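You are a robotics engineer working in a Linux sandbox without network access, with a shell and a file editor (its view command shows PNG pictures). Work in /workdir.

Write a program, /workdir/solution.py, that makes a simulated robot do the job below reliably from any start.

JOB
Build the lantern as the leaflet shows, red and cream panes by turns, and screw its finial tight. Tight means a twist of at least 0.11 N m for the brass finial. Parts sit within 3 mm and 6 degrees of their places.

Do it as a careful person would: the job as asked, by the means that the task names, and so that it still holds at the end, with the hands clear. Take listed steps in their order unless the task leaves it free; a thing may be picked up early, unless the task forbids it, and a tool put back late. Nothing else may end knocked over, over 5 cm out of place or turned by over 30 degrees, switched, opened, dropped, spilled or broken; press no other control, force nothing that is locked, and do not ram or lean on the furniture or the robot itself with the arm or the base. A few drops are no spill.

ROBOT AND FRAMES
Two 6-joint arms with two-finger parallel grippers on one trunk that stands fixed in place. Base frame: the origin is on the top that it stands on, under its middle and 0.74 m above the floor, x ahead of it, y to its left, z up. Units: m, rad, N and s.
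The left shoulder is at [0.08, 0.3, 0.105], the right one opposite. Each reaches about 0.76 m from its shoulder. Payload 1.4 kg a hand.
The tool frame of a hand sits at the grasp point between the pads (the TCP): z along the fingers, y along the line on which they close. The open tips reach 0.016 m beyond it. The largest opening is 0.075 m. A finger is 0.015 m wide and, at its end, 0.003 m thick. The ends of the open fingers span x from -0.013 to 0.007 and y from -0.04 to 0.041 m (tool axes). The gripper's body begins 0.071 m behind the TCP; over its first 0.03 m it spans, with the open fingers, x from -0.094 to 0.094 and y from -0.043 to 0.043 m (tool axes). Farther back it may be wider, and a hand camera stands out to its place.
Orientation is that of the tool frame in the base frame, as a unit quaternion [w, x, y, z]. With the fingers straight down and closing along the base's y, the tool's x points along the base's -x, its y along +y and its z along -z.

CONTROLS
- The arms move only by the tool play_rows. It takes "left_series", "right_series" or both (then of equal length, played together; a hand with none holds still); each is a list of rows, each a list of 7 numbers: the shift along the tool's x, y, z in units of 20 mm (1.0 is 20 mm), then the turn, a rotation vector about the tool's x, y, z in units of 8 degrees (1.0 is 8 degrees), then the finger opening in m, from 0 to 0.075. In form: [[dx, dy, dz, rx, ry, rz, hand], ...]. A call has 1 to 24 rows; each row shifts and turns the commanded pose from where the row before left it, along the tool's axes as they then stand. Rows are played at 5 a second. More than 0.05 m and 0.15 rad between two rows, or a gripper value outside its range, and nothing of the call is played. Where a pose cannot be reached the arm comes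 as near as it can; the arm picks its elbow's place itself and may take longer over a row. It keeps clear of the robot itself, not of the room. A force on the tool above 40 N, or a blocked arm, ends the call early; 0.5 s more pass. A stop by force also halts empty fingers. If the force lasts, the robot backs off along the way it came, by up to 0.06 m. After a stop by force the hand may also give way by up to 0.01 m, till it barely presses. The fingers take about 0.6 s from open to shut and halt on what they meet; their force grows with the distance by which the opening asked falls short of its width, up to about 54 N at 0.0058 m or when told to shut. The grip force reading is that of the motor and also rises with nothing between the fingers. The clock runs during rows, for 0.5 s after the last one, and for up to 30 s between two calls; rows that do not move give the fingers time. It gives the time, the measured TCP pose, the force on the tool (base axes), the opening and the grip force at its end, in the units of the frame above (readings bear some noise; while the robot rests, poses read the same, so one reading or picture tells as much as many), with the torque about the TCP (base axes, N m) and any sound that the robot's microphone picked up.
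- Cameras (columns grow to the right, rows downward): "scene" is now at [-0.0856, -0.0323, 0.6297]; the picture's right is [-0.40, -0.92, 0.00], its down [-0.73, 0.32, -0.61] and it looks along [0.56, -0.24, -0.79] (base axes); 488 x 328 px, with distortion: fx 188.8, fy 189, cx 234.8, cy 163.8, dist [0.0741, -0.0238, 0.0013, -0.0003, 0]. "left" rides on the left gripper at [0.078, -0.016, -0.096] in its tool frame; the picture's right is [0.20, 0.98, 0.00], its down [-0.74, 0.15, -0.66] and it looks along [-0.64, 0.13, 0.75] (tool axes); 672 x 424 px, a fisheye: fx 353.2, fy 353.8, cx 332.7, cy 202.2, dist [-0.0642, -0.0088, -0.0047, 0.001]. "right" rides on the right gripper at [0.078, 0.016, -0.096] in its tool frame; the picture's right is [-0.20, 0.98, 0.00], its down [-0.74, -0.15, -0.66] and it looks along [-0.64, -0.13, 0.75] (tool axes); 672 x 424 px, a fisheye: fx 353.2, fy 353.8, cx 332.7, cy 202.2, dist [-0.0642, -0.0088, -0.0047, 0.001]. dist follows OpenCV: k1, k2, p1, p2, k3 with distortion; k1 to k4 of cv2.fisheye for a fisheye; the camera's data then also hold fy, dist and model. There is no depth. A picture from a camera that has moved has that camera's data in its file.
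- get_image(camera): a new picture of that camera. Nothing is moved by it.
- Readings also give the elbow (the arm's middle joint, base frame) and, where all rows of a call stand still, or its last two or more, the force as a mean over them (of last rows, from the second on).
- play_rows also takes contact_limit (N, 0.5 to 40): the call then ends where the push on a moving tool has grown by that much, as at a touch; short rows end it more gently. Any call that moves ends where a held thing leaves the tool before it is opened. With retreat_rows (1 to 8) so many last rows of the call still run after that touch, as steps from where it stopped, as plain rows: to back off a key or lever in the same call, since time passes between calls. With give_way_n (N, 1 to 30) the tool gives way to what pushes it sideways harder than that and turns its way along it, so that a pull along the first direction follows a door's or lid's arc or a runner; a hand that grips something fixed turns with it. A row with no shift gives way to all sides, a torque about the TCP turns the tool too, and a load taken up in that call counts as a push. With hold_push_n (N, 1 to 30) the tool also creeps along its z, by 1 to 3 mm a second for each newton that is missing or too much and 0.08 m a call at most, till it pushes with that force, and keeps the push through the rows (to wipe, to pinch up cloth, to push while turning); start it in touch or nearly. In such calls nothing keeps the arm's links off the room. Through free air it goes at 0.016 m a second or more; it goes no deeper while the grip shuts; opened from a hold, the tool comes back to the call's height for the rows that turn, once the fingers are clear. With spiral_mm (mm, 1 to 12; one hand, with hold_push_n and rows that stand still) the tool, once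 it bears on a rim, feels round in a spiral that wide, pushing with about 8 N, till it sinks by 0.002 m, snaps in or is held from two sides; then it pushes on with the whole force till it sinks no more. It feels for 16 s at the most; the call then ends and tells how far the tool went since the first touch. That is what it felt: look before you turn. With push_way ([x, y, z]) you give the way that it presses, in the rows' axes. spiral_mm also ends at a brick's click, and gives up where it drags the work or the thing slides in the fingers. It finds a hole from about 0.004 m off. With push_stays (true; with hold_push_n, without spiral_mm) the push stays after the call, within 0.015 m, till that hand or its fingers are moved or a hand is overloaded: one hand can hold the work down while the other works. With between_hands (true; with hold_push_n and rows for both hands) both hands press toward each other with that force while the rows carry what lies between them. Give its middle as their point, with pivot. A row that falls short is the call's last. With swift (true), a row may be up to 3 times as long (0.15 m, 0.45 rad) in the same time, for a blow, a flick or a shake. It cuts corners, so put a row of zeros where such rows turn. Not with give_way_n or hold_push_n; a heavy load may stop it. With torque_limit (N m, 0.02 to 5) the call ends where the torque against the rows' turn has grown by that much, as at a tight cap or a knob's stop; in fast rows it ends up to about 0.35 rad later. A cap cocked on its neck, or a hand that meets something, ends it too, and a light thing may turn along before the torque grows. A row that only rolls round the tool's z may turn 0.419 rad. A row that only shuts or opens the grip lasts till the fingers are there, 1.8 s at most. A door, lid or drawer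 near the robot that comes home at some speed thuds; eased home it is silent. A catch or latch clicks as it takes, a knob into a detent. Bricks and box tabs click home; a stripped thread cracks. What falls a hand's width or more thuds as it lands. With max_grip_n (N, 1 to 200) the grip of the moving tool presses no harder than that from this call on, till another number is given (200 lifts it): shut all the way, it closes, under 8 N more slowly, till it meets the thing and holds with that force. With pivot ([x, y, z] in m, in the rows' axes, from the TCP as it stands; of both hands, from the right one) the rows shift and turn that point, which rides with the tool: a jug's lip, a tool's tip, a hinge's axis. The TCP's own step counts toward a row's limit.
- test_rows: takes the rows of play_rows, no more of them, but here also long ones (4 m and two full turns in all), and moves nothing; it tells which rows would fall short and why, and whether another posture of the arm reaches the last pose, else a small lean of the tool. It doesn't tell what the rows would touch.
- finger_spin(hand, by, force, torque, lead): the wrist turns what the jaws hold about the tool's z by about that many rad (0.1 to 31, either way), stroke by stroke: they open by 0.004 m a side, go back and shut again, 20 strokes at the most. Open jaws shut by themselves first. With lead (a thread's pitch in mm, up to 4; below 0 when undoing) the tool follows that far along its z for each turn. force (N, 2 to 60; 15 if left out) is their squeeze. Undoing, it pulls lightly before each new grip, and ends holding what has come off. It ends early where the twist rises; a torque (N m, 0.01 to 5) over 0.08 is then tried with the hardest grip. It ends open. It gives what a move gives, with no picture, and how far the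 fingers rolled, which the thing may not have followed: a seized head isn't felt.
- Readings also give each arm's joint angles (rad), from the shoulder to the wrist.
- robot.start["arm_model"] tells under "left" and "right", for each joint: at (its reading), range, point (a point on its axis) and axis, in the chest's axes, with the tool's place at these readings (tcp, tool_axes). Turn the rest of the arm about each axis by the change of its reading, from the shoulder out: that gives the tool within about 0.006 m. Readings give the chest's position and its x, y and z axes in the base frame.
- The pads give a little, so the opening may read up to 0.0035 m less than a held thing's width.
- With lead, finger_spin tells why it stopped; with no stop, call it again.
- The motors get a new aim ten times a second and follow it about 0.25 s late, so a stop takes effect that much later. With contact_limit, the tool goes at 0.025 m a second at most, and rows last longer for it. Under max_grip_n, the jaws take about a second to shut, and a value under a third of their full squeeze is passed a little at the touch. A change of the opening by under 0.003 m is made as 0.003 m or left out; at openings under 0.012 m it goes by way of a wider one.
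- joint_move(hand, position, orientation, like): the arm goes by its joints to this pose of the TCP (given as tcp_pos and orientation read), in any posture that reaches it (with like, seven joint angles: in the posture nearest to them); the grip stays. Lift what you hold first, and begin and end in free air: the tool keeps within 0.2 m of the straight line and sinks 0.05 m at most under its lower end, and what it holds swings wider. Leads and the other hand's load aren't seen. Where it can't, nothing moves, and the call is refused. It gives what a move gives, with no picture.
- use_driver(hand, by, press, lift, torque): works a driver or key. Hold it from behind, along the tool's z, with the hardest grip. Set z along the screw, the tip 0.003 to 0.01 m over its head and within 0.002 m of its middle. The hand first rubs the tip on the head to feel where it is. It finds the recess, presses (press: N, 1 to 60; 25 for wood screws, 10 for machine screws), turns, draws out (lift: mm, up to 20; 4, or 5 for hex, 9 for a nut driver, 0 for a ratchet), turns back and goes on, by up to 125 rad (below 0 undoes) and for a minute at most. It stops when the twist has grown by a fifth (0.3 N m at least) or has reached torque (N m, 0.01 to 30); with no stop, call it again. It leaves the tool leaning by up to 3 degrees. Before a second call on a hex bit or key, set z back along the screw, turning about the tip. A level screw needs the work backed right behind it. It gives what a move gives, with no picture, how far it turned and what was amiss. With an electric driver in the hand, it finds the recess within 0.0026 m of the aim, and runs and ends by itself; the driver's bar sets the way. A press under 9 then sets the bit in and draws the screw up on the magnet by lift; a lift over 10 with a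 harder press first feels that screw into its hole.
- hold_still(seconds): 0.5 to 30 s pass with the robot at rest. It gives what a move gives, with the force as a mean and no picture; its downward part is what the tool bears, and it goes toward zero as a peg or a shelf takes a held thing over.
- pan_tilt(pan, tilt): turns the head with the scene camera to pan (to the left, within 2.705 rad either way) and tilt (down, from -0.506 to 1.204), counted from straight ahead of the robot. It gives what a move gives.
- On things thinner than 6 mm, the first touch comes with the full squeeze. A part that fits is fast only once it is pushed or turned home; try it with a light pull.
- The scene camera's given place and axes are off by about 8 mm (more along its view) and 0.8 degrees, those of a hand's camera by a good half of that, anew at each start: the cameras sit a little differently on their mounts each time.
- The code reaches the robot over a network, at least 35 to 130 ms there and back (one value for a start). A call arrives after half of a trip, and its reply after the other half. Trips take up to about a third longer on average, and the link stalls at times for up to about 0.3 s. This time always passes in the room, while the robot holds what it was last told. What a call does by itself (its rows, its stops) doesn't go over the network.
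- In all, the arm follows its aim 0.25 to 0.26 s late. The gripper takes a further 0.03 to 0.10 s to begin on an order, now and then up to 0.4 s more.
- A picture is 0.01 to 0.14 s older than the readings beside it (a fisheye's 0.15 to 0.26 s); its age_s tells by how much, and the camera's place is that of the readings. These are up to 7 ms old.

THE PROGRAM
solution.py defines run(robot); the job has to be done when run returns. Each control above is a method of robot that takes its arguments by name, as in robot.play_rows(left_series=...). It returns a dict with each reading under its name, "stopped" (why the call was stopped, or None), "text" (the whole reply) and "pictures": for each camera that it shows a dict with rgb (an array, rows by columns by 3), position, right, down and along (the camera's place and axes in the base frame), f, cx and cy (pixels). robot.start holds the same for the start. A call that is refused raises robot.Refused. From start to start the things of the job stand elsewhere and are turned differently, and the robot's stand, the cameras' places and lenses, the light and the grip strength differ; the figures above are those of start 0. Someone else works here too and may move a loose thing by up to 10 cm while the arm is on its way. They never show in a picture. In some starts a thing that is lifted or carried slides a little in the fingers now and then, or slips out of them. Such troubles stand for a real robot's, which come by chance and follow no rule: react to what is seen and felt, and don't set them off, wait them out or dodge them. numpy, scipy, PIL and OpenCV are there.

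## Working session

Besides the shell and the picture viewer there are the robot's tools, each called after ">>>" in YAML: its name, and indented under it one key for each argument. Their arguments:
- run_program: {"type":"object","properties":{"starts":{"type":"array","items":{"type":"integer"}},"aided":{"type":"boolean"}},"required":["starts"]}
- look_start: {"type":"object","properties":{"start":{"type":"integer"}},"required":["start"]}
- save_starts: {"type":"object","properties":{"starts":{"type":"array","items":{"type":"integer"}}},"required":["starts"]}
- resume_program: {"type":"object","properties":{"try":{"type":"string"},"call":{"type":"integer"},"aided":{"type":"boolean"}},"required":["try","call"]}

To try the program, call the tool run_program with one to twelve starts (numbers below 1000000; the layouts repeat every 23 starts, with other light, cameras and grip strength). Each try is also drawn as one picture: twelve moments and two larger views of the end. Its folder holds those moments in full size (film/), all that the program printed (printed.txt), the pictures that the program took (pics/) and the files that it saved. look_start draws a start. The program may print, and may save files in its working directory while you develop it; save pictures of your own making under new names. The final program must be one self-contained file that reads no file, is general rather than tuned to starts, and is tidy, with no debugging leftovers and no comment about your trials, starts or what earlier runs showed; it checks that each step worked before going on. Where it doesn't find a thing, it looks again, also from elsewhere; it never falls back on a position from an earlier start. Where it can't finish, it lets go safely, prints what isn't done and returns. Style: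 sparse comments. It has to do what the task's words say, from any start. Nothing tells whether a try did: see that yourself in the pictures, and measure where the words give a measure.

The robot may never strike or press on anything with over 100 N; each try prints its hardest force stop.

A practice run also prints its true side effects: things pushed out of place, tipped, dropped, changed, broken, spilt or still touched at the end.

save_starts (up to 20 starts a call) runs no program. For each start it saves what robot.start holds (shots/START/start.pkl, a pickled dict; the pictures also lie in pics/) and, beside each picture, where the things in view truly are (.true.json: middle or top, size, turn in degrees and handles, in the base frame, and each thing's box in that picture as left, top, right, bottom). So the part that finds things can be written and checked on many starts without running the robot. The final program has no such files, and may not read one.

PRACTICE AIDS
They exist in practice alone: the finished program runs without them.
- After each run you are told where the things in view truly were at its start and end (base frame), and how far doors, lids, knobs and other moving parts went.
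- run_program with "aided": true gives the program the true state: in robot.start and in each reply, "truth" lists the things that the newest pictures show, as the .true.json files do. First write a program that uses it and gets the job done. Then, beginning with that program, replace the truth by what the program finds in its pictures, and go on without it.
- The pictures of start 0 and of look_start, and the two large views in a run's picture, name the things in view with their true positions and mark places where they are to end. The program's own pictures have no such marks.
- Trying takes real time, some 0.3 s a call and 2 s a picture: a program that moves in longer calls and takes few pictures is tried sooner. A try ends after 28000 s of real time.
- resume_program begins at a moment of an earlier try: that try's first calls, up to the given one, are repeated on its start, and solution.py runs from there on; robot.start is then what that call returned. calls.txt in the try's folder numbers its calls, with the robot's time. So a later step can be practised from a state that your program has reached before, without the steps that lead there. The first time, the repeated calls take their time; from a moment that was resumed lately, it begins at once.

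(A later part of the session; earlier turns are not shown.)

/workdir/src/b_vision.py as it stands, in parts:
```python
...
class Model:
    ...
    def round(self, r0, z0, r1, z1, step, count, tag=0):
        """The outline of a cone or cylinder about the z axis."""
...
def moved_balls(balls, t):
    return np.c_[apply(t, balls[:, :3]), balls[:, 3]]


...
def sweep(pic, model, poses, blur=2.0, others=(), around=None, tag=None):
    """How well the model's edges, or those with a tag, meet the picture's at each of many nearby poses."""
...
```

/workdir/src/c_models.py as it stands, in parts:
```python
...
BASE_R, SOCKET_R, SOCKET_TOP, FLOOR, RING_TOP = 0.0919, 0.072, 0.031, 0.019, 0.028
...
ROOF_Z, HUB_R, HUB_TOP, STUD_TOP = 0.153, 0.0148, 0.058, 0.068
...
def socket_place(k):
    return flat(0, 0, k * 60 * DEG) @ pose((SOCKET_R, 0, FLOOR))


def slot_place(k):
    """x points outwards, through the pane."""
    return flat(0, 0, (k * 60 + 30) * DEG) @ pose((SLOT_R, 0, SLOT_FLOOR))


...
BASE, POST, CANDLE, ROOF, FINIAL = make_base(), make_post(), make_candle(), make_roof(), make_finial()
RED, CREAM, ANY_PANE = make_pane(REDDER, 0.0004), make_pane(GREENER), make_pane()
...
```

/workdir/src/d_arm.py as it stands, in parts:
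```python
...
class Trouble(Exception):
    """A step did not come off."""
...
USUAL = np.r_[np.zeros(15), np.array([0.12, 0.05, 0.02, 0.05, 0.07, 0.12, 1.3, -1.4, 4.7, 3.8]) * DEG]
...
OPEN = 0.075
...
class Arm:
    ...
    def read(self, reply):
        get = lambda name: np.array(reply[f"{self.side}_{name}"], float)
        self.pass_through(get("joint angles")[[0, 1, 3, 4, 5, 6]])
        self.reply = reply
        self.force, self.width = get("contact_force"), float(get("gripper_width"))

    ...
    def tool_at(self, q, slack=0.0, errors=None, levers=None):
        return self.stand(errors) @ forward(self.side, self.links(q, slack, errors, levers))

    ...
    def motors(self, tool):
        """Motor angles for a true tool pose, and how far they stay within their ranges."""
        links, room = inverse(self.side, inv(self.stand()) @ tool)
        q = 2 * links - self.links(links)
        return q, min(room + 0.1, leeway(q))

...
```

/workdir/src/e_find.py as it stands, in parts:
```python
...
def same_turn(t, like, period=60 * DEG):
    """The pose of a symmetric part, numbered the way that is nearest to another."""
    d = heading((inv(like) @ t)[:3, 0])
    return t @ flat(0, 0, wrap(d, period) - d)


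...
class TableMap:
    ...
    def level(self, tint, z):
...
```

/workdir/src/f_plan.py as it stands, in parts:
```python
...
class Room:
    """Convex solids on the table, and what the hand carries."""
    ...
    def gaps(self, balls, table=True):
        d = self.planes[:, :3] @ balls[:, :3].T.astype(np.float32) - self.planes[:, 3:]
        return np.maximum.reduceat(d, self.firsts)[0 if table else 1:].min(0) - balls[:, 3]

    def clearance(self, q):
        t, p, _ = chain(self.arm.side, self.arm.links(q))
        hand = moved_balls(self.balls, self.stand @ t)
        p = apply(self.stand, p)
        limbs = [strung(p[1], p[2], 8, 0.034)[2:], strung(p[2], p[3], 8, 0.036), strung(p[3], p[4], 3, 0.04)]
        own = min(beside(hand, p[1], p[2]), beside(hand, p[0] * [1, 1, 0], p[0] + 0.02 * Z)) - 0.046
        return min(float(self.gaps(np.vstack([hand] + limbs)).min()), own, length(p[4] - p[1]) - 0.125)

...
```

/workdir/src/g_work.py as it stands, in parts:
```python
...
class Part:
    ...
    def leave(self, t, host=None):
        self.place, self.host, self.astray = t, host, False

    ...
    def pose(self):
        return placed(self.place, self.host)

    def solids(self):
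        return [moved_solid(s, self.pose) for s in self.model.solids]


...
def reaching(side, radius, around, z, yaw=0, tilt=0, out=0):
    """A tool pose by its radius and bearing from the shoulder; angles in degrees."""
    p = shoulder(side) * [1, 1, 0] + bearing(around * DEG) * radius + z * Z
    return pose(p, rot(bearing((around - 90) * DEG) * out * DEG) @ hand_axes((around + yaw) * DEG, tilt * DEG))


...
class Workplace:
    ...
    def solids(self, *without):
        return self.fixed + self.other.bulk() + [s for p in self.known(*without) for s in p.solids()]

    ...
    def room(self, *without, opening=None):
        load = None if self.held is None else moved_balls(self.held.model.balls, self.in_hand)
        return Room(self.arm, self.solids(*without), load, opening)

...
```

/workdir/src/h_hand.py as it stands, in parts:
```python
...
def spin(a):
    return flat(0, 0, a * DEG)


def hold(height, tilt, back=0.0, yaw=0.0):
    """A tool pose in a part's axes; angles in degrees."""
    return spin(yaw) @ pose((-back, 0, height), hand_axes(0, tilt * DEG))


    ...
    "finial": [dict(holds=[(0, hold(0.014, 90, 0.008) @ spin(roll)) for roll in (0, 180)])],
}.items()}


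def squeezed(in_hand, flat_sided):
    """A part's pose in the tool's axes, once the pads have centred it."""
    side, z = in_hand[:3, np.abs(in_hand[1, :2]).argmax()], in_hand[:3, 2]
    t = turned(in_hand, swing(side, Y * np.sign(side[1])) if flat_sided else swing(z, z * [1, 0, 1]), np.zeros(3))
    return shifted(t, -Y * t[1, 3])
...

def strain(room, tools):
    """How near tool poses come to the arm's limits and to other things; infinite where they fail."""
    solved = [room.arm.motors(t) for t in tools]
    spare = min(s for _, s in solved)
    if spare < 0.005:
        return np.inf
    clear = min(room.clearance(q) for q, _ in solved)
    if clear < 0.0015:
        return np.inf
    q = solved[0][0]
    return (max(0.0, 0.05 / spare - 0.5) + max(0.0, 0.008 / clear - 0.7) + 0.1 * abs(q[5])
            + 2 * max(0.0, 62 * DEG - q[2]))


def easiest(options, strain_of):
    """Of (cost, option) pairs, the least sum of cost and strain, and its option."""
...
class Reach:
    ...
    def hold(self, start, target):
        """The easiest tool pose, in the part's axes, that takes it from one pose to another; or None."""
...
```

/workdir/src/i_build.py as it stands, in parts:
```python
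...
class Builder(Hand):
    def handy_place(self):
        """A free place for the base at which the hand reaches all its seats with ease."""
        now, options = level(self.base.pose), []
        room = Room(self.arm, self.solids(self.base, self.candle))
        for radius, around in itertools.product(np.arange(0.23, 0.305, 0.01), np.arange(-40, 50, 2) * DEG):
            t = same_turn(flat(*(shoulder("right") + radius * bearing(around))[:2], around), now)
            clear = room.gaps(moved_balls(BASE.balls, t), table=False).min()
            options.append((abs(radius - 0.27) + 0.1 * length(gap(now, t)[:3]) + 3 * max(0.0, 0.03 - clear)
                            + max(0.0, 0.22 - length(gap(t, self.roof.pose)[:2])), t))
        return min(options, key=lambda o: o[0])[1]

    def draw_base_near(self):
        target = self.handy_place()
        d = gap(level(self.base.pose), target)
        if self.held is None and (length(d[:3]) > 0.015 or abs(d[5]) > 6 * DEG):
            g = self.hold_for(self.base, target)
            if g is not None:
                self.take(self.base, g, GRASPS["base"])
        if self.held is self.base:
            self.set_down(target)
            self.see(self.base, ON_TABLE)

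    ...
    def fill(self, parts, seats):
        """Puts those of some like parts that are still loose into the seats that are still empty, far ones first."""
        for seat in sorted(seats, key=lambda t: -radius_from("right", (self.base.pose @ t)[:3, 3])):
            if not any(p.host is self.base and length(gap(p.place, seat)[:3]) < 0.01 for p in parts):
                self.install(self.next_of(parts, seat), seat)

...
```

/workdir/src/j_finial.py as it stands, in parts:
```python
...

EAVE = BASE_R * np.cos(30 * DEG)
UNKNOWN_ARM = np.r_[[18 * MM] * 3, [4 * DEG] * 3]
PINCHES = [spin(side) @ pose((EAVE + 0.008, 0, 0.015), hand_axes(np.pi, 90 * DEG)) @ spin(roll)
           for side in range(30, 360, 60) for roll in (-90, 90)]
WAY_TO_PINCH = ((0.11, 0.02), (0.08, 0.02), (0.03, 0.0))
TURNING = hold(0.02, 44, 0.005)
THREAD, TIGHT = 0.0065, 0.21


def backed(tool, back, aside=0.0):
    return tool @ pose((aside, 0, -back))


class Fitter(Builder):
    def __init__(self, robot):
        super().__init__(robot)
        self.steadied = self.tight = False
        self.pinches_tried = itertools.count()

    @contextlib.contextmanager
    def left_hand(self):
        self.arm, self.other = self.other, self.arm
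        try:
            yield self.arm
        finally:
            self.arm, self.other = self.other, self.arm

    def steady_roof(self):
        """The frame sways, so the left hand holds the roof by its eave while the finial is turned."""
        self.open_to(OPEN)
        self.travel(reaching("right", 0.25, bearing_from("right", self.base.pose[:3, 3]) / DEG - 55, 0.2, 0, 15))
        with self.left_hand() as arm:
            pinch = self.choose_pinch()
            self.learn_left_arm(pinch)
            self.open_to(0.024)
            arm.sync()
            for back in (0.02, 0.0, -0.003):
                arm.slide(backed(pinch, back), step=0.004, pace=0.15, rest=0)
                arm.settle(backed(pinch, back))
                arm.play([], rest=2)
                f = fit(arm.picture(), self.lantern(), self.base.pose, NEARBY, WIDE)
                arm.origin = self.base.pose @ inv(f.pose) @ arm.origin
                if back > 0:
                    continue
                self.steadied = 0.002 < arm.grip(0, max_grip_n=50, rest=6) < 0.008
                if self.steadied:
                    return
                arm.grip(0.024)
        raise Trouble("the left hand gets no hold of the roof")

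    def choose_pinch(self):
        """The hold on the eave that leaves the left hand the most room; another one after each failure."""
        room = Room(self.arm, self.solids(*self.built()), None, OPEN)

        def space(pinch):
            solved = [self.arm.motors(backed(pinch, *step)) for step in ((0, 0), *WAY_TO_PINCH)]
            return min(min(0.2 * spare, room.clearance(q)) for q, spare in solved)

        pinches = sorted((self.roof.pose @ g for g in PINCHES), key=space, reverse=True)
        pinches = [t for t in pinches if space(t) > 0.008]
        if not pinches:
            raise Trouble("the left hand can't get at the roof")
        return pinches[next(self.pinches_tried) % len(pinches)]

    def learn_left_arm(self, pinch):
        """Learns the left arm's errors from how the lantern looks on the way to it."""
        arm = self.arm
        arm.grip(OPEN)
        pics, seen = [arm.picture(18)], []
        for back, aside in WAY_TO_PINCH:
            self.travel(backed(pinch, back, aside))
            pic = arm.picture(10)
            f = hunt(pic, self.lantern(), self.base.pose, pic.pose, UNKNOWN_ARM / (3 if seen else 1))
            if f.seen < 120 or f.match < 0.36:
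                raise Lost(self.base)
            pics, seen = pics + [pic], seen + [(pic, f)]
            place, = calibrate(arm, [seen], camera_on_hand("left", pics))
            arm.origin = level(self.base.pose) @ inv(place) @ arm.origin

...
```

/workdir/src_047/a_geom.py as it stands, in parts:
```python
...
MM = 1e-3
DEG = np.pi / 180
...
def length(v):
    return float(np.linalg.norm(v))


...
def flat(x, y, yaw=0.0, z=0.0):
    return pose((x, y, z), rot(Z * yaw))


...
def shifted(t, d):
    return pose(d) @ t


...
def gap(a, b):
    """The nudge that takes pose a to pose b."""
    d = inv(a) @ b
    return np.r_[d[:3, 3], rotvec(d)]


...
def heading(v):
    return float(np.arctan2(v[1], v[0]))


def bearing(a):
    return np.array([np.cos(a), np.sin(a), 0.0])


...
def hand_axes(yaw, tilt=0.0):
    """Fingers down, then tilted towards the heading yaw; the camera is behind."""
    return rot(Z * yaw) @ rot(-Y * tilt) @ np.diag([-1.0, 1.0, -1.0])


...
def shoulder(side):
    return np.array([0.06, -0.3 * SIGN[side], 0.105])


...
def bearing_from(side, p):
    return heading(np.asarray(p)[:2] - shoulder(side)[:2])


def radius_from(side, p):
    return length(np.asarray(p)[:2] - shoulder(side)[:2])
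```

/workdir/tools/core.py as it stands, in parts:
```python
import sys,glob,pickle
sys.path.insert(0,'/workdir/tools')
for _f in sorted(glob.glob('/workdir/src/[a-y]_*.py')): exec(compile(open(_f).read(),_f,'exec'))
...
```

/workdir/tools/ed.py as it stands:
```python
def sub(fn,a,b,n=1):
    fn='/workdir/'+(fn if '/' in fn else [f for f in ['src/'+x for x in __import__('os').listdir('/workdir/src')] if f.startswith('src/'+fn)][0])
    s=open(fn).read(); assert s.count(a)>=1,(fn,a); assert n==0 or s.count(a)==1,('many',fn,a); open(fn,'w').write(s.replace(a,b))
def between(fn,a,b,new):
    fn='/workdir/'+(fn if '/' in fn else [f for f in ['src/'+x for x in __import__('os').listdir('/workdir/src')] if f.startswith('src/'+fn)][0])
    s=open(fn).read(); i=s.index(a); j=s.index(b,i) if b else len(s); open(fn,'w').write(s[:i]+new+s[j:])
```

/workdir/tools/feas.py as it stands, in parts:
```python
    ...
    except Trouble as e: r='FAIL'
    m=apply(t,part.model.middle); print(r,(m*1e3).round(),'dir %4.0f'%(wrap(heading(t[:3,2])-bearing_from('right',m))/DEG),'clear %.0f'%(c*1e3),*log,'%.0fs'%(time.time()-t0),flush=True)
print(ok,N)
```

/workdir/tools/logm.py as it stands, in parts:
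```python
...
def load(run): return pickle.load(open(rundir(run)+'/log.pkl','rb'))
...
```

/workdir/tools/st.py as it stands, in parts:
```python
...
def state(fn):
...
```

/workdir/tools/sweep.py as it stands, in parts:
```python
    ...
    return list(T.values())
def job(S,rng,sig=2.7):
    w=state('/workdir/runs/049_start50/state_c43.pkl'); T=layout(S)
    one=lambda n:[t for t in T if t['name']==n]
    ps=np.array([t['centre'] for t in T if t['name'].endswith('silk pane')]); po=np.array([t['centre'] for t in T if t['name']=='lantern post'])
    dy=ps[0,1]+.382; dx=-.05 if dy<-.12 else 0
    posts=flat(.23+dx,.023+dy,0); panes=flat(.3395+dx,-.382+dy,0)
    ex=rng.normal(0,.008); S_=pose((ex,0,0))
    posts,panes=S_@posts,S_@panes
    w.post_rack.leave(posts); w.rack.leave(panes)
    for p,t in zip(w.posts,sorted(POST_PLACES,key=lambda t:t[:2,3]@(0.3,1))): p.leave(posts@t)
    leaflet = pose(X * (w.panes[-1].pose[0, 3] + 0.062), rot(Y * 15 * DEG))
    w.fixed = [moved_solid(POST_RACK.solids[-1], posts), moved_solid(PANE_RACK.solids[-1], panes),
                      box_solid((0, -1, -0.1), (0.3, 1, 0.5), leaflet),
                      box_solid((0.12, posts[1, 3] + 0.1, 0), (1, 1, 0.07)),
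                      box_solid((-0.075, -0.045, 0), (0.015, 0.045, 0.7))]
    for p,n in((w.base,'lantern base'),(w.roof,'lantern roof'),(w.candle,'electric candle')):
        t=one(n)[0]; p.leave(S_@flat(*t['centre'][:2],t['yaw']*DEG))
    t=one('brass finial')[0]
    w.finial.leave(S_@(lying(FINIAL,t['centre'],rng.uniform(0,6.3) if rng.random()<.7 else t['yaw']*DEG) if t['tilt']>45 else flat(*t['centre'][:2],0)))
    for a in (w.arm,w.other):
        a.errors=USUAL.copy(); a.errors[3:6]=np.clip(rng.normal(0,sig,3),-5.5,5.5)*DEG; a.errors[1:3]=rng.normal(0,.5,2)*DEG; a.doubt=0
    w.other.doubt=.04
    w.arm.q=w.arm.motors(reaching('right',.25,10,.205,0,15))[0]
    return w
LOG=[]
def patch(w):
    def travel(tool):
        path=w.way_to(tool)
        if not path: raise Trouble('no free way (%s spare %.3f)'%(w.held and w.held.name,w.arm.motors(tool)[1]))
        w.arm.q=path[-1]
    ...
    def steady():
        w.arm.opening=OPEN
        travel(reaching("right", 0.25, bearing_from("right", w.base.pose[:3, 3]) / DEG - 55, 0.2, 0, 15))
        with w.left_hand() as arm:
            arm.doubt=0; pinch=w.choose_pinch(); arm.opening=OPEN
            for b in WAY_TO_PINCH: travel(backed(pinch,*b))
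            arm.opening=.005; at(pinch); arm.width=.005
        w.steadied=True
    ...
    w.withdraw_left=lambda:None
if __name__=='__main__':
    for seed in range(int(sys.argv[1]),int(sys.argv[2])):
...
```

```bash
cd /workdir; cat > /tmp/t3.py <<'E'
import sys; sys.path.insert(0,'/workdir/tools')
from sweep import *
import sweep
w=state(sys.argv[1]); patch(w); w.arm.q=w.arm.motors(reaching('right',.25,10,.205,0,15))[0]
_way=w.way_to
def way(tool):
    path=_way(tool)
    if w.held is not None and path:
        q=w.arm.q; print('carry',w.held.name,len(path))
        for p in path:
            for k in (0,.33,.67):
                t=w.arm.tool_at(q+(p-q)*k)@w.in_hand; print('   foot',(t[:3,3]*1e3).round(),'axis',t[:3,2].round(2),'q',((q+(p-q)*k)/DEG).round())
            q=p
        t=w.arm.tool_at(q)@w.in_hand; print('   foot',(t[:3,3]*1e3).round(),'axis',t[:3,2].round(2),'q',(q/DEG).round())
    return path
w.way_to=way
print(w.base.pose[:3,3])
for model, first in ((RED, 0), (CREAM, 1)):
    w.fill([p for p in w.panes if p.model is model], [slot_place(k) for k in range(first, 6, 2)])
E
ls runs/050_start73/*.pkl; OMP_NUM_THREADS=1 python3 /tmp/t3.py runs/050_start73/state_c315.pkl
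```

```text
runs/050_start73/log.pkl
runs/050_start73/rec.pkl
runs/050_start73/state_c106.pkl
runs/050_start73/state_c136.pkl
runs/050_start73/state_c176.pkl
runs/050_start73/state_c208.pkl
runs/050_start73/state_c241.pkl
runs/050_start73/state_c280.pkl
runs/050_start73/state_c315.pkl
runs/050_start73/state_c327.pkl
runs/050_start73/state_c356.pkl
runs/050_start73/state_c385.pkl
runs/050_start73/state_c42.pkl
runs/050_start73/state_c80.pkl
[ 0.3175 -0.2174  0.001 ]
carry pane 4
   foot [ 241. -381.   22.] axis [-0.  0.  1.] q [-22. -18. 116.  80. 104.  68.]
   foot [ 236. -419.   41.] axis [-0.1   0.06  0.99] q [-32. -23. 116.  79. 104.  72.]
   foot [ 221. -459.   62.] axis [-0.18  0.16  0.97] q [-42. -28. 116.  79. 104.  77.]
   foot [ 195. -493.   84.] axis [-0.21  0.28  0.94] q [-52. -33. 116.  79. 105.  81.]
   foot [ 245. -489.  109.] axis [-0.31  0.28  0.91] q [-44. -32. 112.  74. 103.  70.]
   foot [ 296. -474.  137.] axis [-0.4   0.27  0.87] q [-36. -31. 109.  69. 102.  60.]
   foot [ 343. -451.  167.] axis [-0.5   0.24  0.83] q [-27. -30. 105.  65. 100.  49.]
   foot [ 412. -368.  169.] axis [-0.51  0.07  0.86] q [-11. -18.  95.  68. 102.  63.]
   foot [ 460. -256.  162.] axis [-0.48 -0.07  0.87] q [  7.  -6.  85.  72. 103.  78.]
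   foot [ 472. -130.  145.] axis [-0.42 -0.18  0.89] q [ 24.   6.  75.  75. 105.  92.]
   foot [ 444. -132.  104.] axis [-0.29 -0.13  0.95] q [ 25.  10.  76.  77. 104.  84.]
   foot [ 413. -138.   68.] axis [-0.14 -0.07  0.99] q [ 26.  13.  77.  80. 104.  75.]
   foot [ 380. -147.   39.] axis [-0.  0.  1.] q [ 27.  17.  78.  83. 103.  67.]
carry pane 4
   foot [ 286. -381.   22.] axis [-0.  0.  1.] q [-18.  -8. 109.  78. 104.  71.]
   foot [ 296. -401.   62.] axis [-0.14  0.03  0.99] q [-23. -16. 107.  78. 102.  63.]
   foot [ 297. -421.  107.] axis [-0.28  0.1   0.96] q [-28. -23. 105.  77.  99.  55.]
   foot [ 290. -438.  152.] axis [-0.39  0.18  0.9 ] q [-33. -31. 103.  76.  97.  47.]
   foot [ 317. -405.  161.] axis [-0.46  0.14  0.88] q [-25. -32. 103.  73.  96.  45.]
   foot [ 339. -366.  171.] axis [-0.53  0.07  0.85] q [-17. -34. 104.  70.  95.  42.]
   foot [ 353. -325.  182.] axis [-0.58 -0.    0.82] q [ -9. -36. 105.  68.  94.  40.]
   foot [ 364. -318.  138.] axis [-0.43 -0.02  0.9 ] q [ -6. -26. 105.  65.  92.  22.]
   foot [ 374. -313.   93.] axis [-0.29 -0.01  0.96] q [ -4. -17. 105.  63.  89.   4.]
   foot [ 382. -307.   48.] axis [-0.17  0.01  0.98] q [ -2.  -8. 105.  61.  86. -14.]
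   foot [ 371. -307.   44.] axis [-0.12  0.01  0.99] q [ -2.  -6. 104.  64.  86. -16.]
   foot [ 359. -307.   41.] axis [-0.06  0.    1.  ] q [ -2.  -4. 102.  68.  85. -18.]
   foot [ 347. -307.   39.] axis [-0.  0.  1.] q [ -2.  -2. 100.  71.  84. -21.]
carry pane 4
   foot [ 331. -382.   22.] axis [-0.  0.  1.] q [-15.   1. 100.  78. 104.  74.]
   foot [ 345. -381.   87.] axis [-0.2   0.04  0.98] q [-15.  -9.  97.  81. 104.  75.]
   foot [ 344. -376.  154.] axis [-0.39  0.08  0.92] q [-14. -20.  94.  83. 103.  75.]
   foot [ 328. -367.  218.] axis [-0.56  0.11  0.82] q [-14. -31.  91.  85. 103.  76.]
   foot [ 319. -266.  213.] axis [-0.54 -0.13  0.83] q [  3. -33.  92.  83.  97.  58.]
   foot [ 279. -179.  210.] axis [-0.44 -0.32  0.84] q [ 20. -36.  94.  81.  91.  39.]
   foot [ 221. -118.  209.] axis [-0.31 -0.46  0.83] q [ 37. -39.  96.  79.  85.  21.]
   foot [ 216. -139.  149.] axis [-0.22 -0.33  0.92] q [ 36. -37. 104.  80.  86.  20.]
   foot [ 201. -167.   92.] axis [-0.11 -0.2   0.97] q [ 35. -34. 112.  80.  88.  19.]
   foot [ 178. -199.   45.] axis [ 0.01 -0.07  1.  ] q [ 34. -32. 120.  81.  90.  17.]
   foot [ 186. -205.   43.] axis [ 0.03 -0.02  1.  ] q [ 33. -28. 118.  80.  86.  -5.]
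   foot [ 203. -205.   42.] axis [0.02 0.01 1.  ] q [ 31. -24. 116.  80.  82. -27.]
   foot [ 225. -198.   39.] axis [-0.  0.  1.] q [ 30. -20. 114.  80.  78. -49.]
carry pane 4
   foot [ 376. -382.   22.] axis [-0.  0.  1.] q [-13.  11.  89.  80. 104.  76.]
   foot [ 389. -381.   86.] axis [-0.2   0.04  0.98] q [-13.   0.  89.  80. 104.  77.]
   foot [ 389. -377.  153.] axis [-0.39  0.07  0.92] q [-13. -11.  88.  80. 103.  77.]
   foot [ 375. -370.  217.] axis [-0.56  0.1   0.82] q [-12. -22.  87.  81. 103.  77.]
   foot [ 377. -329.  159.] axis [-0.34 -0.01  0.94] q [ -7. -13.  88.  77.  96.  34.]
   foot [ 392. -310.  111.] axis [-0.19  0.02  0.98] q [ -1.  -4.  88.  74.  88. -11.]
   foot [ 432. -280.   67.] axis [-0.19  0.05  0.98] q [  5.   5.  88.  70.  81. -54.]
   foot [ 429. -266.   63.] axis [-0.15  0.03  0.99] q [  6.   8.  85.  74.  79. -59.]
   foot [ 425. -252.   58.] axis [-0.11  0.02  0.99] q [  8.  11.  82.  78.  78. -65.]
   foot [ 420. -237.   54.] axis [-0.07  0.    1.  ] q [  9.  14.  78.  82.  76. -71.]
   foot [ 417. -237.   49.] axis [-0.05  0.    1.  ] q [  9.  15.  78.  82.  76. -70.]
   foot [ 414. -237.   44.] axis [-0.03  0.    1.  ] q [  9.  16.  78.  83.  76. -70.]
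   foot [ 410. -236.   39.] axis [-0.  0.  1.] q [  9.  17.  78.  83.  76. -70.]
carry pane 4
   foot [ 421. -382.   22.] axis [-0.  0.  1.] q [-11.  21.  76.  83. 104.  78.]
   foot [ 433. -378.   86.] axis [-0.2   0.04  0.98] q [-11.   9.  79.  81. 104.  80.]
   foot [ 434. -371.  154.] axis [-0.4   0.06  0.91] q [-10.  -3.  81.  79. 104.  82.]
   foot [ 422. -362.  218.] axis [-0.58  0.08  0.81] q [ -9. -15.  84.  78. 104.  84.]
   foot [ 442. -283.  202.] axis [-0.56 -0.05  0.83] q [  3. -13.  85.  74. 103.  79.]
   foot [ 443. -196.  185.] axis [-0.51 -0.17  0.84] q [ 15. -10.  87.  70. 102.  74.]
   foot [ 425. -113.  167.] axis [-0.44 -0.27  0.85] q [ 26.  -8.  88.  66. 101.  69.]
   foot [374. -95. 116.] axis [-0.28 -0.23  0.93] q [32. -6. 93. 67. 98. 51.]
   foot [324. -91.  73.] axis [-0.14 -0.14  0.98] q [37. -5. 98. 67. 96. 32.]
   foot [280. -97.  38.] axis [-0.04 -0.04  1.  ] q [ 43.  -4. 102.  67.  93.  14.]
   foot [ 283. -107.   38.] axis [-0.03 -0.02  1.  ] q [ 41.  -3. 102.  69.  94.  15.]
   foot [ 286. -118.   38.] axis [-0.02 -0.01  1.  ] q [ 39.  -3. 101.  70.  94.  16.]
   foot [ 288. -128.   39.] axis [-0.  0.  1.] q [ 38.  -2. 100.  71.  94.  18.]
carry pane 3
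   foot [ 467. -383.   22.] axis [-0.04  0.    1.  ] q [-11.  29.  65.  84. 104.  79.]
   foot [ 417. -367.   63.] axis [-0.1  -0.01  0.99] q [-11.  11.  81.  80. 101.  64.]
   foot [ 362. -353.   82.] axis [-0.17 -0.    0.99] q [-11.  -7.  97.  75.  99.  48.]
   foot [ 312. -345.   78.] axis [-0.24  0.02  0.97] q [-11. -25. 112.  70.  97.  33.]
   foot [ 296. -331.   68.] axis [-0.21  0.01  0.98] q [ -8. -27. 114.  71.  97.  32.]
   foot [ 279. -319.   58.] axis [-0.17  0.    0.98] q [ -4. -28. 117.  73.  97.  31.]
   foot [ 261. -309.   49.] axis [-0.14 -0.    0.99] q [ -1. -30. 119.  74.  97.  31.]
   foot [ 259. -301.   46.] axis [-0.09 -0.    1.  ] q [  1. -27. 117.  76.  98.  36.]
   foot [ 257. -294.   42.] axis [-0.05 -0.    1.  ] q [  3. -23. 116.  78.  99.  41.]
   foot [ 255. -288.   39.] axis [-0.  0.  1.] q [  6. -20. 114.  79. 101.  45.]
```

```bash
cd /workdir; grep -l "left the tool\|thud" runs/*/*.txt; for f in runs/0*/trace.txt; do grep -q DROP $f || (grep -n -m3 "^! \(Lost\|Trouble\)\|^ERROR" $f | cut -c1-190 | sed "s|^|$(dirname $f) |"); done; cat /tmp/sw1.txt /tmp/sw2.txt | grep -v " ok \[\]"
```

```text
runs/026_start0/printed.txt
runs/026_start0/trace.txt
runs/040_start17/trace.txt
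runs/044_start34/trace.txt
runs/050_start48/trace.txt
runs/050_start73/trace.txt
runs/040_start14 2:! Lost('the base is not where it was') t77 c42 < work:2146 survey:1500
runs/040_start15 236:! Trouble('the hand was stopped on its way') t1112 c915 < work:2149 fit_finial:2108 steady_roof:2014 learn_left_arm:2037 travel:1411
runs/040_start15 245:! Trouble('the hand was stopped on its way') t1180 c946 < work:2149 fit_finial:2108 steady_roof:2014 learn_left_arm:2037 travel:1411
runs/040_start15 255:! Trouble('the hand was stopped on its way') t1248 c981 < work:2149 fit_finial:2108 steady_roof:2014 learn_left_arm:2037 travel:1411
runs/040_start16 2:! Lost('the base is not where it was') t70 c42 < work:2146 survey:1500
runs/040_start16 5:! Trouble('no free way for the hand') t74 c44 < work:2146 survey:1475 look_round:1461 travel:1409
runs/040_start16 8:! Trouble('no free way for the hand') t77 c46 < work:2146 survey:1475 look_round:1461 travel:1409
runs/040_start17 2:! Trouble("red and cream panes can't be told apart") t44 c32 < work:2146 survey:1494 list_racks:1516
runs/040_start17 163:! Trouble('the hand was stopped on its way') t761 c613 < work:2148 build_frame:1972 fill:1934 install:1928 put:1825 travel:1411
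runs/040_start17 165:! Lost('the pane is not where it was') t762 c614 < regain:2127 check_grip:1743
runs/040_start2 144:! Lost('the base is not where it was') t590 c447 < work:2148 build_frame:1972 fill:1934 install:1928 put:1850 look:1818 see_host:1726 see_lantern:1712
runs/040_start2 146:! Trouble('no free way for the hand') t594 c449 < regain:2135 look_round:1461 travel:1409
runs/040_start2 148:! Trouble('no free way for the hand') t597 c451 < regain:2135 look_round:1461 travel:1409
runs/040_start24 2:! Trouble('the roof is not to be seen') t44 c32 < work:2146 survey:1496 found:1349
runs/041_start17 220:! Lost('the base is not where it was') t907 c688 < work:2292 build_frame:2103 fill:2065 install:2059 put:1987 tap:1960 look:1914 see_host:1821 see_lantern:1809
runs/041_start17 298:! Lost('the base is not where it was') t1042 c761 < work:2292 build_frame:2103 fill:2065 install:2059 put:1987 tap:1960 look:1914 see_host:1821 see_lantern:1809
runs/041_start17 332:! Lost('the base is not where it was') t1095 c797 < work:2292 build_frame:2103 fill:2065 install:2059 put:1987 tap:1960 look:1914 see_host:1821 see_lantern:1809
runs/044_start38 140:! Trouble("something is in the hand's way") t611 c411 < work:2558 build_frame:2363 fill:2307 install:2291 put:2201 tap:2169 aim:2160 steer:970
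runs/044_start38 148:! Lost('the post is not where it was') t676 c436 < regain:2551 locate:1759 scour:1750
runs/044_start38 157:! Lost('the post is not where it was') t761 c465 < regain:2551 locate:1759 scour:1750
2 S 3 [-5.5  4.9  3.1] ok ['MAKESHIFT finial w25', 'stroke spare -0.006 clear 0.0111'] base r 0.27 b 22 166s
3 S 5 [-1.5 -1.2 -0.6] ok ['MAKESHIFT finial w25'] base r 0.27 b 22 159s
6 S 11 [-0.4  2.7  3.7] ok ['MAKESHIFT finial w25'] base r 0.27 b -6 175s
8 S 15 [-3.7 -0.9 -5.5] ok ['MAKESHIFT finial w25'] base r 0.27 b -16 192s
10 S 17 [ 0.7 -0.7  0.3] FAIL the left hand can't get at the roof built 15 [] base r 0.27 b 38 175s
12 S 27 [2.  2.  4.4] ok ['MAKESHIFT finial w25'] base r 0.27 b 18 200s
14 S 2 [-5.5 -1.   3.4] ok ['stroke spare -0.006 clear 0.0111'] base r 0.27 b 16 140s
21 S 15 [ 4.6 -0.1 -2.2] ok ['MAKESHIFT finial w25'] base r 0.27 b -16 184s
22 S 16 [-1.7  3.9 -4.3] ok ['MAKESHIFT finial w25'] base r 0.27 b 16 183s
23 S 17 [-5.5  1.2 -5.5] FAIL the left hand can't get at the roof built 15 [] base r 0.27 b 36 120s
```

```bash
cd /workdir; cat > /tmp/t4.py <<'E'
import pickle,glob,numpy as np,os
np.set_printoptions(precision=3,suppress=True,linewidth=200)
for f in sorted(glob.glob('runs/0*/rec.pkl')):
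    try: R=pickle.load(open(f,'rb'))
    except Exception as e: continue
    tr=os.path.dirname(f)+'/trace.txt'; forced=os.path.exists(tr) and 'DROP' in open(tr).read()
    for i,r in enumerate(R):
        ex=' '.join(r.get('extra',[]))
        if ('left the tool' in ex or 'thud' in ex) and not forced:
            print(f,i,r['name'],r['t'],r['tool'][:3,3],r['g'],ex[:110])
            for k in range(i-3,i): print('      ',R[k]['t'],R[k]['tool'][:3,3],R[k]['g'])
E
python3 /tmp/t4.py | head -70
```

```text
runs/026_start0/rec.pkl 145 resume 1349.7 [ 0.307 -0.205  0.23 ] 0.0239 stopped in row 4 (right hand): the held thing left the tool; the commanded pose is now the measured one
       1345.0 [ 0.311 -0.205  0.228] 0.0419
       1345.9 [ 0.311 -0.206  0.228] 0.0419
       1348.3 [ 0.311 -0.207  0.228] 0.0291
runs/026_start0/rec.pkl 153 resume 1371.6 [ 0.305 -0.202  0.231] 0.0252 stopped in row 16 (right hand): the held thing left the tool; the commanded pose is now the measured one
       1362.4 [ 0.312 -0.207  0.227] 0.0416
       1363.4 [ 0.31  -0.206  0.227] 0.0416
       1366.8 [ 0.309 -0.206  0.227] 0.0291
runs/040_start17/rec.pkl 523 put pane 761.1 [ 0.304 -0.31   0.194] 0.0 stopped in row 6 (right hand): the held thing left the tool; the commanded pose is now the measured one
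       746.7 [ 0.32  -0.322  0.125] 0.0322
       748.9 [ 0.32  -0.322  0.125] 0.0041
       751.3 [ 0.321 -0.323  0.144] 0.0041
```

```bash
cd /workdir; cat > /tmp/t5.py <<'E'
import sys; sys.path.insert(0,'/workdir/tools')
from sweep import *
def built(S,seed,place=None):
    rng=np.random.default_rng(seed); w=job(S,rng); patch(w)
    w.candle.leave(pose(Z*FLOOR),w.base); w.base.leave(w.handy_place() if place is None else place)
    for k in range(6): w.posts[k].leave(socket_place(k),w.base); w.panes[k].leave(slot_place(k),w.base)
    w.roof.leave(pose(Z*ROOF_Z),w.base); w.arm.opening=OPEN
    w.arm.q=w.arm.motors(reaching("right", 0.25, bearing_from("right", w.base.pose[:3, 3]) / DEG - 55, 0.2, 0, 15))[0]
    return w
if __name__=='__main__':
  for S,seed in((17,10),(17,23),(0,0)):
    w=built(S,seed); print(S,w.base.pose[:3,3],heading(w.base.pose[:3,0])/DEG, 'left',radius_from('left',w.base.pose[:3,3]),bearing_from('left',w.base.pose[:3,3])/DEG,(w.other.errors[:6]/DEG).round(1))
    with w.left_hand() as arm:
        arm.doubt=0; room=Room(arm,w.solids(*w.built()),None,OPEN)
        for g in PINCHES:
            p=w.roof.pose@g; s=[arm.motors(backed(p,*st)) for st in((0,0),*WAY_TO_PINCH)]
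            if s[0][1]>-.3: print('  dir %4.0f'%(heading(p[:3,2])/DEG),'roll',np.sign(p[2,1]),[(round(sp,2),round(room.clearance(q),3)) for q,sp in s],(s[0][0]/DEG).round(),(s[1][0]/DEG).round())
E
OMP_NUM_THREADS=1 python3 /tmp/t5.py; grep -n "JOINT_RANGE =" -A2 src/a_*
```

```text
17 [ 0.2728 -0.1338  0.    ] 38.0 left 0.4831414720291425 -63.8722589285139 [ 0.  -0.4 -0.2  1.3 -1.2 -2. ]
  dir -112 roll -1.0 [(np.float64(0.15), 0.058), (np.float64(-0.98), 0.006), (np.float64(-0.97), 0.019), (np.float64(0.08), 0.058)] [ 32.  29. 117. -57.  11.  92.] [ 16.  52.  75. 142.   7. -88.]
  dir -112 roll 1.0 [(np.float64(0.2), 0.058), (np.float64(-0.81), 0.035), (np.float64(-0.81), 0.047), (np.float64(0.11), 0.058)] [ 34.  14. 140. -66.  13. -88.] [ 15.  42.  94. 134.   8.  92.]
  dir  -52 roll -1.0 [(np.float64(0.23), 0.058), (np.float64(-0.06), -0.026), (np.float64(0.01), -0.007), (np.float64(0.13), 0.039)] [ 66.  -5. 162. -69. 105.  92.] [ 87. -41. 178. -49. 126.  92.]
  dir  -52 roll 1.0 [(np.float64(0.34), 0.024), (np.float64(0.03), 0.011), (np.float64(0.09), 0.011), (np.float64(0.28), 0.008)] [ 85.   3. 154. -69. 124. -88.] [101. -24. 173. -61. 140. -88.]
17 [ 0.2784 -0.1413  0.    ] 36.0 left 0.4923998154520762 -63.66541514473432 [ 0.  -0.3 -0.2  2.2  2.2  0.8]
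  dir -114 roll -1.0 [(np.float64(0.07), 0.058), (np.float64(-1.04), 0.003), (np.float64(-1.03), 0.016), (np.float64(-0.0), 0.058)] [ 32.  32. 112. -56.   6.  89.] [ 17.  57.  66. 146.   5. -91.]
  dir -114 roll 1.0 [(np.float64(0.1), 0.058), (np.float64(-0.86), 0.043), (np.float64(-0.85), 0.054), (np.float64(0.02), 0.058)] [ 34.  17. 135. -65.   8. -91.] [ 16.  46.  86. 136.   6.  89.]
  dir  -54 roll -1.0 [(np.float64(0.26), 0.058), (np.float64(-0.05), -0.014), (np.float64(0.02), 0.004), (np.float64(0.16), 0.049)] [ 63.  -3. 160. -70.  97.  89.] [ 80. -40. 178. -51. 114.  89.]
  dir  -54 roll 1.0 [(np.float64(0.32), 0.029), (np.float64(0.02), 0.025), (np.float64(0.09), 0.025), (np.float64(0.28), 0.018)] [ 83.   3. 153. -70. 116. -91.] [ 95. -26. 174. -61. 129. -91.]
0 [ 0.3103 -0.1989  0.    ] -158.00000000000003 left 0.5581464536600089 -63.3512554675779 [ 0.   0.  -1.2 -1.9 -3.4 -1.7]
  dir  -68 roll -1.0 [(np.float64(0.43), 0.058), (np.float64(0.14), 0.046), (np.float64(0.24), 0.058), (np.float64(0.41), 0.058)] [ 52.  13. 143. -63.  77.  92.] [ 48. -11. 167. -64.  74.  92.]
  dir  -68 roll 1.0 [(np.float64(0.42), 0.058), (np.float64(0.1), 0.05), (np.float64(0.21), 0.058), (np.float64(0.39), 0.058)] [ 68.  10. 146. -64.  93. -88.] [ 62. -14. 169. -63.  87. -88.]
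  dir   -8 roll -1.0 [(np.float64(0.06), -0.016), (np.float64(-1.29), -0.064), (np.float64(-1.27), -0.05), (np.float64(-0.01), -0.015)] [ 89.  30. 115. -53. 175.  92.] [104.  66.  48. 159. 177. -88.]
  dir   -8 roll 1.0 [(np.float64(0.03), 0.004), (np.float64(-1.81), -0.065), (np.float64(-1.81), -0.046), (np.float64(-0.03), -0.016)] [ 91.  46.  87. -40. 176. -88.] [104.  83.  15. 175. 178.  92.]
118:JOINT_RANGE = np.array([[-2.583, 3.019], [-1.536, 2.059], [0.035, 3.054],
119-                        [-1.536, 1.536], [0.035, 3.107], [-2.059, 2.059]])
120-SIGN = {"right": 1.0, "left": -1.0}
```

```bash
cd /workdir; cat > /tmp/t6.py <<'E'
import sys; sys.path.insert(0,'/tmp')
from t5 import *
w=built(0,0); w.other.errors=USUAL.copy()
w.fixed=w.fixed[-1:]; w.parts=[p for p in w.parts if p is not w.finial]
for name,WAY in (('long',WAY_TO_PINCH),('short',((.075,.02),(.055,.02),(.03,0))),('short-',((.075,-.02),(.055,-.02),(.03,0)))):
  print(name); A=list(range(-28,60,4)); print('     ',*['%4d'%a for a in A])
  for r in (.23,.25,.27,.29,.31):
    row=[]
    for a in A:
        w.base.leave(flat(*(shoulder('right')+r*bearing(a*DEG))[:2],a*DEG))
        w.arm.q=w.arm.motors(reaching("right", 0.25, a - 55, 0.2, 0, 15))[0]
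        with w.left_hand() as arm:
            arm.doubt=0; room=Room(arm,w.solids(*w.built()),None,OPEN)
            def space(p):
                s=[arm.motors(backed(p,*st)) for st in((0,0),*WAY)]
                return min(min(.2*sp,room.clearance(q)) for q,sp in s)
            row.append(max(space(w.roof.pose@g) for g in PINCHES))
    print('%.2f '%r,*['%4.0f'%(v*1e3) for v in row])
E
OMP_NUM_THREADS=1 python3 /tmp/t6.py; cat /tmp/sw1.txt /tmp/sw2.txt | wc -l; pgrep -f sweep.py
```

```text
long
       -28  -24  -20  -16  -12   -8   -4    0    4    8   12   16   20   24   28   32   36   40   44   48   52   56
0.23    59   71   84   97   98   98   98   89   81   75   71   51   33   21   17    7  -12   -6    4   15   21   19
0.25    56   68   80   93   98   98   98   94   85   77   73   57   37   20   12   10    5  -20  -38   -1    8   12
0.27    54   65   76   89   98   98   98   98   89   80   74   64   42   22    9    4    4   -5  -24  -33  -46   -6
0.29    37   62   73   85   97   98   98   98   93   83   76   72   48   27    8   -0   -3   -0  -10  -20  -35 -100
0.31    -4   57   70   81   92   98   98   98   98   87   79   73   56   32   11   -3   -8   -8   -3   -6  -19 -101
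short
       -28  -24  -20  -16  -12   -8   -4    0    4    8   12   16   20   24   28   32   36   40   44   48   52   56
0.23    71   84   91   98   98   98   98   97   88   80   75   72   56   45   27    5    5   17   31   44   51   25
0.25    68   80   93   96   98   98   98   98   92   83   77   73   61   44   35   22    5    5   16   29   34   28
0.27    66   77   89   98   98   98   98   98   96   87   79   74   66   46   31   24   18   -5    3   13   22   28
0.29    37   74   85   97   98   98   98   98   98   90   82   75   72   50   31   20   15   11  -10   -1    7   11
0.31    -4   57   82   93   98   98   98   98   98   95   85   77   73   55   34   17    9    6    4   -6  -19   -6
short-
       -28  -24  -20  -16  -12   -8   -4    0    4    8   12   16   20   24   28   32   36   40   44   48   52   56
0.23    77   91   91   98   98   98   98   98   96   87   79   74   66   46   29   16    7   21   37   31   42   52
0.25    74   87   98   96   98   98   98   98   98   90   82   75   72   50   31   15    4    7   21   22   28   38
0.27    71   84   97   98   98   98   98   98   98   95   85   77   73   55   34   16    1   -6    5   18   15   23
0.29    37   80   93   98   98   98   98   98   98   98   89   80   74   62   38   22    6   -6  -16   -0    6    8
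0.31    13   57   89   98   98   98   98   98   98   98   93   83   76   69   44   24   22    7   -9  -18  -19   -6
22
12301
```

```bash
cd /workdir; pkill -f sweep.py; rm -rf src_050; cp -r src src_050; python3 - <<'E'
import sys; sys.path.insert(0,'tools')
from ed import *
sub('j_',"""EAVE = BASE_R * np.cos(30 * DEG)
UNKNOWN_ARM = np.r_[[18 * MM] * 3, [4 * DEG] * 3]
PINCHES = [spin(side) @ pose((EAVE + 0.008, 0, 0.015), hand_axes(np.pi, 90 * DEG)) @ spin(roll)
           for side in range(30, 360, 60) for roll in (-90, 90)]
WAY_TO_PINCH = ((0.11, 0.02), (0.08, 0.02), (0.03, 0.0))
TURNING = hold(0.02, 44, 0.005)
THREAD, TIGHT = 0.0065, 0.21


def backed(tool, back, aside=0.0):
    return tool @ pose((aside, 0, -back))
""","""UNKNOWN_ARM = np.r_[[18 * MM] * 3, [4 * DEG] * 3]
TURNING = hold(0.02, 44, 0.005)
THREAD, TIGHT = 0.0065, 0.21
""")
sub('j_',"""            pinch = self.choose_pinch()
            self.learn_left_arm(pinch)
""","""            ways = ways_to_pinch(Room(arm, self.solids(*self.built()), None, OPEN), self.roof.pose)
            if not ways:
                raise Trouble("the left hand can't get at the roof")
            *way, pinch = ways[next(self.pinches_tried) % len(ways)][1]
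            self.learn_left_arm(way)
""")
between('j_',"    def choose_pinch(self):","    def learn_left_arm","")
sub('j_',"def learn_left_arm(self, pinch):","def learn_left_arm(self, way):")
sub('j_',"""        for back, aside in WAY_TO_PINCH:
            self.travel(backed(pinch, back, aside))
""","""        for tool in way:
            self.travel(tool)
""")
sub('h_',"""def strain(room, tools):""","""def backed(tool, back, aside=0.0):
    return tool @ pose((aside, 0, -back))


def ways_to_pinch(room, roof):
    \"\"\"(merit, tool poses) choices that lead the left hand to the roof's eave, the roomiest first.\"\"\"
    ways = []
    for g, (share, first, second) in itertools.product(PINCHES, ((1.0, 0.11, 0.08), (0.3, 0.075, 0.055))):
        tools = [backed(roof @ g, *step) for step in ((first, 0.02), (second, 0.02), (0.03, 0.0), (0.0, 0.0))]
        space = min(min(0.2 * spare, room.clearance(q)) for q, spare in map(room.arm.motors, tools))
        if space > 0.008:
            ways.append((share * space, tools))
    return sorted(ways, key=lambda way: -way[0])


def strain(room, tools):""")
sub('h_',"""}.items()}

""","""}.items()}

EAVE = BASE_R * np.cos(30 * DEG)
PINCHES = [spin(side) @ pose((EAVE + 0.008, 0, 0.015), hand_axes(np.pi, 90 * DEG)) @ spin(roll)
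           for side in range(30, 360, 60) for roll in (-90, 90)]

""")
between('i_',"    def handy_place(self):","    def draw_base_near","""    def handy_place(self):
        \"\"\"A free place for the base at which one hand reaches all its seats with ease, and the other its roof.\"\"\"
        def pinch_strain(t):
            ways = ways_to_pinch(left, shifted(t, Z * ROOF_Z))
            return 3 * max(0.0, 0.012 - ways[0][0]) if ways else 0.3

        now, options = level(self.base.pose), []
        room, left = Room(self.arm, self.solids(self.base, self.candle)), Room(self.other, self.fixed, None, OPEN)
        for radius, around in itertools.product(np.arange(0.23, 0.305, 0.01), np.arange(-40, 60, 2) * DEG):
            t = same_turn(flat(*(shoulder("right") + radius * bearing(around))[:2], around), now)
            clear = room.gaps(moved_balls(BASE.balls, t), table=False).min()
            options.append((abs(radius - 0.27) + 0.1 * length(gap(now, t)[:3]) + 3 * max(0.0, 0.03 - clear)
                            + max(0.0, 0.22 - length(gap(t, self.roof.pose)[:2])), t))
        return easiest(options, pinch_strain)[1]

""")
s=open('tools/sweep.py').read()
s=s.replace("""            arm.doubt=0; pinch=w.choose_pinch(); arm.opening=OPEN
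            for b in WAY_TO_PINCH: travel(backed(pinch,*b))""","""            arm.doubt=0; ways=ways_to_pinch(Room(arm,w.solids(*w.built()),None,OPEN),w.roof.pose); arm.opening=OPEN
            if not ways: raise Trouble('no pinch')
            *way,pinch=ways[0][1]; LOG.append('pinch %.0f/%.0f'%(ways[0][0]*1e3,length((way[0]-pinch)[:3,3])*1e3))
            for b in way: travel(b)""")
s=s.replace("def job(S,rng,sig=2.7):","def job(S,rng,sig=2.7,more=(0,0)):").replace("S_=pose((ex,0,0))","S_=pose((ex+more[0],more[1],0))")
open('tools/sweep.py','w').write(s)
E
cat > /tmp/t7.py <<'E'
import sys; sys.path.insert(0,'/workdir/tools')
from sweep import *
for S,more in [(s,(0,0)) for s in (0,2,3,5,7,8,11,14,15,16,17,24,27)]+[(17,(0,.05)),(17,(-.05,0)),(17,(-.05,.05)),(0,(.05,0)),(0,(-.05,0)),(17,(.05,0)),(17,(0,.1))]:
    w=job(S,np.random.default_rng(1),more=more); w.other.errors=USUAL.copy(); w.candle.leave(pose(Z*FLOOR),w.base); t0=time.time(); t=w.handy_place()
    room=Room(w.arm,w.solids(w.base,w.candle)); ways=ways_to_pinch(Room(w.other,w.fixed,None,OPEN),shifted(t,Z*ROOF_Z))
    print(S,more,t[:2,3],'r %.2f b %.0f'%(radius_from('right',t[:3,3]),bearing_from('right',t[:3,3])/DEG),'clear %.3f'%room.gaps(moved_balls(BASE.balls,t),table=False).min(),[(round(m*1e3),round(length((x[0]-x[-1])[:3,3])*1e3)) for m,x in ways],'%.0fs'%(time.time()-t0))
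E
OMP_NUM_THREADS=1 python3 /tmp/t7.py
```

```text
0 (0, 0) [ 0.3103 -0.1989] r 0.27 b 22 clear 0.055 [(32, 112), (24, 112), (17, 78), (15, 78)] 0s
2 (0, 0) [ 0.3195 -0.2256] r 0.27 b 16 clear 0.030 [(58, 112), (48, 112), (17, 78), (17, 78)] 0s
3 (0, 0) [ 0.3103 -0.1989] r 0.27 b 22 clear 0.055 [(32, 112), (24, 112), (17, 78), (15, 78)] 0s
5 (0, 0) [ 0.3067 -0.1902] r 0.27 b 24 clear 0.056 [(22, 112), (18, 112), (14, 78), (13, 78)] 0s
7 (0, 0) [ 0.3168 -0.2166] r 0.27 b 18 clear 0.038 [(49, 112), (39, 112), (17, 78), (17, 78)] 0s
8 (0, 0) [ 0.3168 -0.2166] r 0.27 b 18 clear 0.038 [(49, 112), (39, 112), (17, 78), (17, 78)] 0s
11 (0, 0) [ 0.3285 -0.3282] r 0.27 b -6 clear 0.033 [(58, 112), (53, 112), (17, 78), (16, 78), (5, 78)] 0s
14 (0, 0) [ 0.3067 -0.1902] r 0.27 b 24 clear 0.056 [(22, 112), (18, 112), (14, 78), (13, 78)] 0s
15 (0, 0) [ 0.3195 -0.3744] r 0.27 b -16 clear 0.031 [(27, 112), (22, 112), (10, 78), (9, 78), (5, 78)] 0s
16 (0, 0) [ 0.3195 -0.2256] r 0.27 b 16 clear 0.030 [(58, 112), (48, 112), (17, 78), (17, 78)] 0s
17 (0, 0) [ 0.2984 -0.1732] r 0.27 b 28 clear 0.030 [(9, 78), (9, 78), (9, 112)] 1s
24 (0, 0) [ 0.3103 -0.1989] r 0.27 b 22 clear 0.055 [(32, 112), (24, 112), (17, 78), (15, 78)] 0s
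27 (0, 0) [ 0.3168 -0.2166] r 0.27 b 18 clear 0.038 [(49, 112), (39, 112), (17, 78), (17, 78)] 0s
17 (0, 0.05) [ 0.211  -0.0762] r 0.27 b 56 clear 0.050 [(8, 78)] 2s
17 (-0.05, 0) [ 0.2984 -0.1732] r 0.27 b 28 clear 0.030 [(9, 78), (9, 78), (9, 112)] 1s
17 (-0.05, 0.05) [ 0.211  -0.0762] r 0.27 b 56 clear 0.050 [(8, 78)] 1s
0 (0.05, 0) [ 0.3137 -0.2077] r 0.27 b 20 clear 0.047 [(42, 112), (31, 112), (17, 78), (17, 78)] 0s
0 (-0.05, 0) [ 0.3103 -0.1989] r 0.27 b 22 clear 0.038 [(32, 112), (24, 112), (17, 78), (15, 78)] 0s
17 (0.05, 0) [ 0.2984 -0.1732] r 0.27 b 28 clear 0.030 [(9, 78), (9, 78), (9, 112)] 1s
17 (0, 0.1) [ 0.211  -0.0762] r 0.27 b 56 clear 0.036 [(8, 78)] 1s
```

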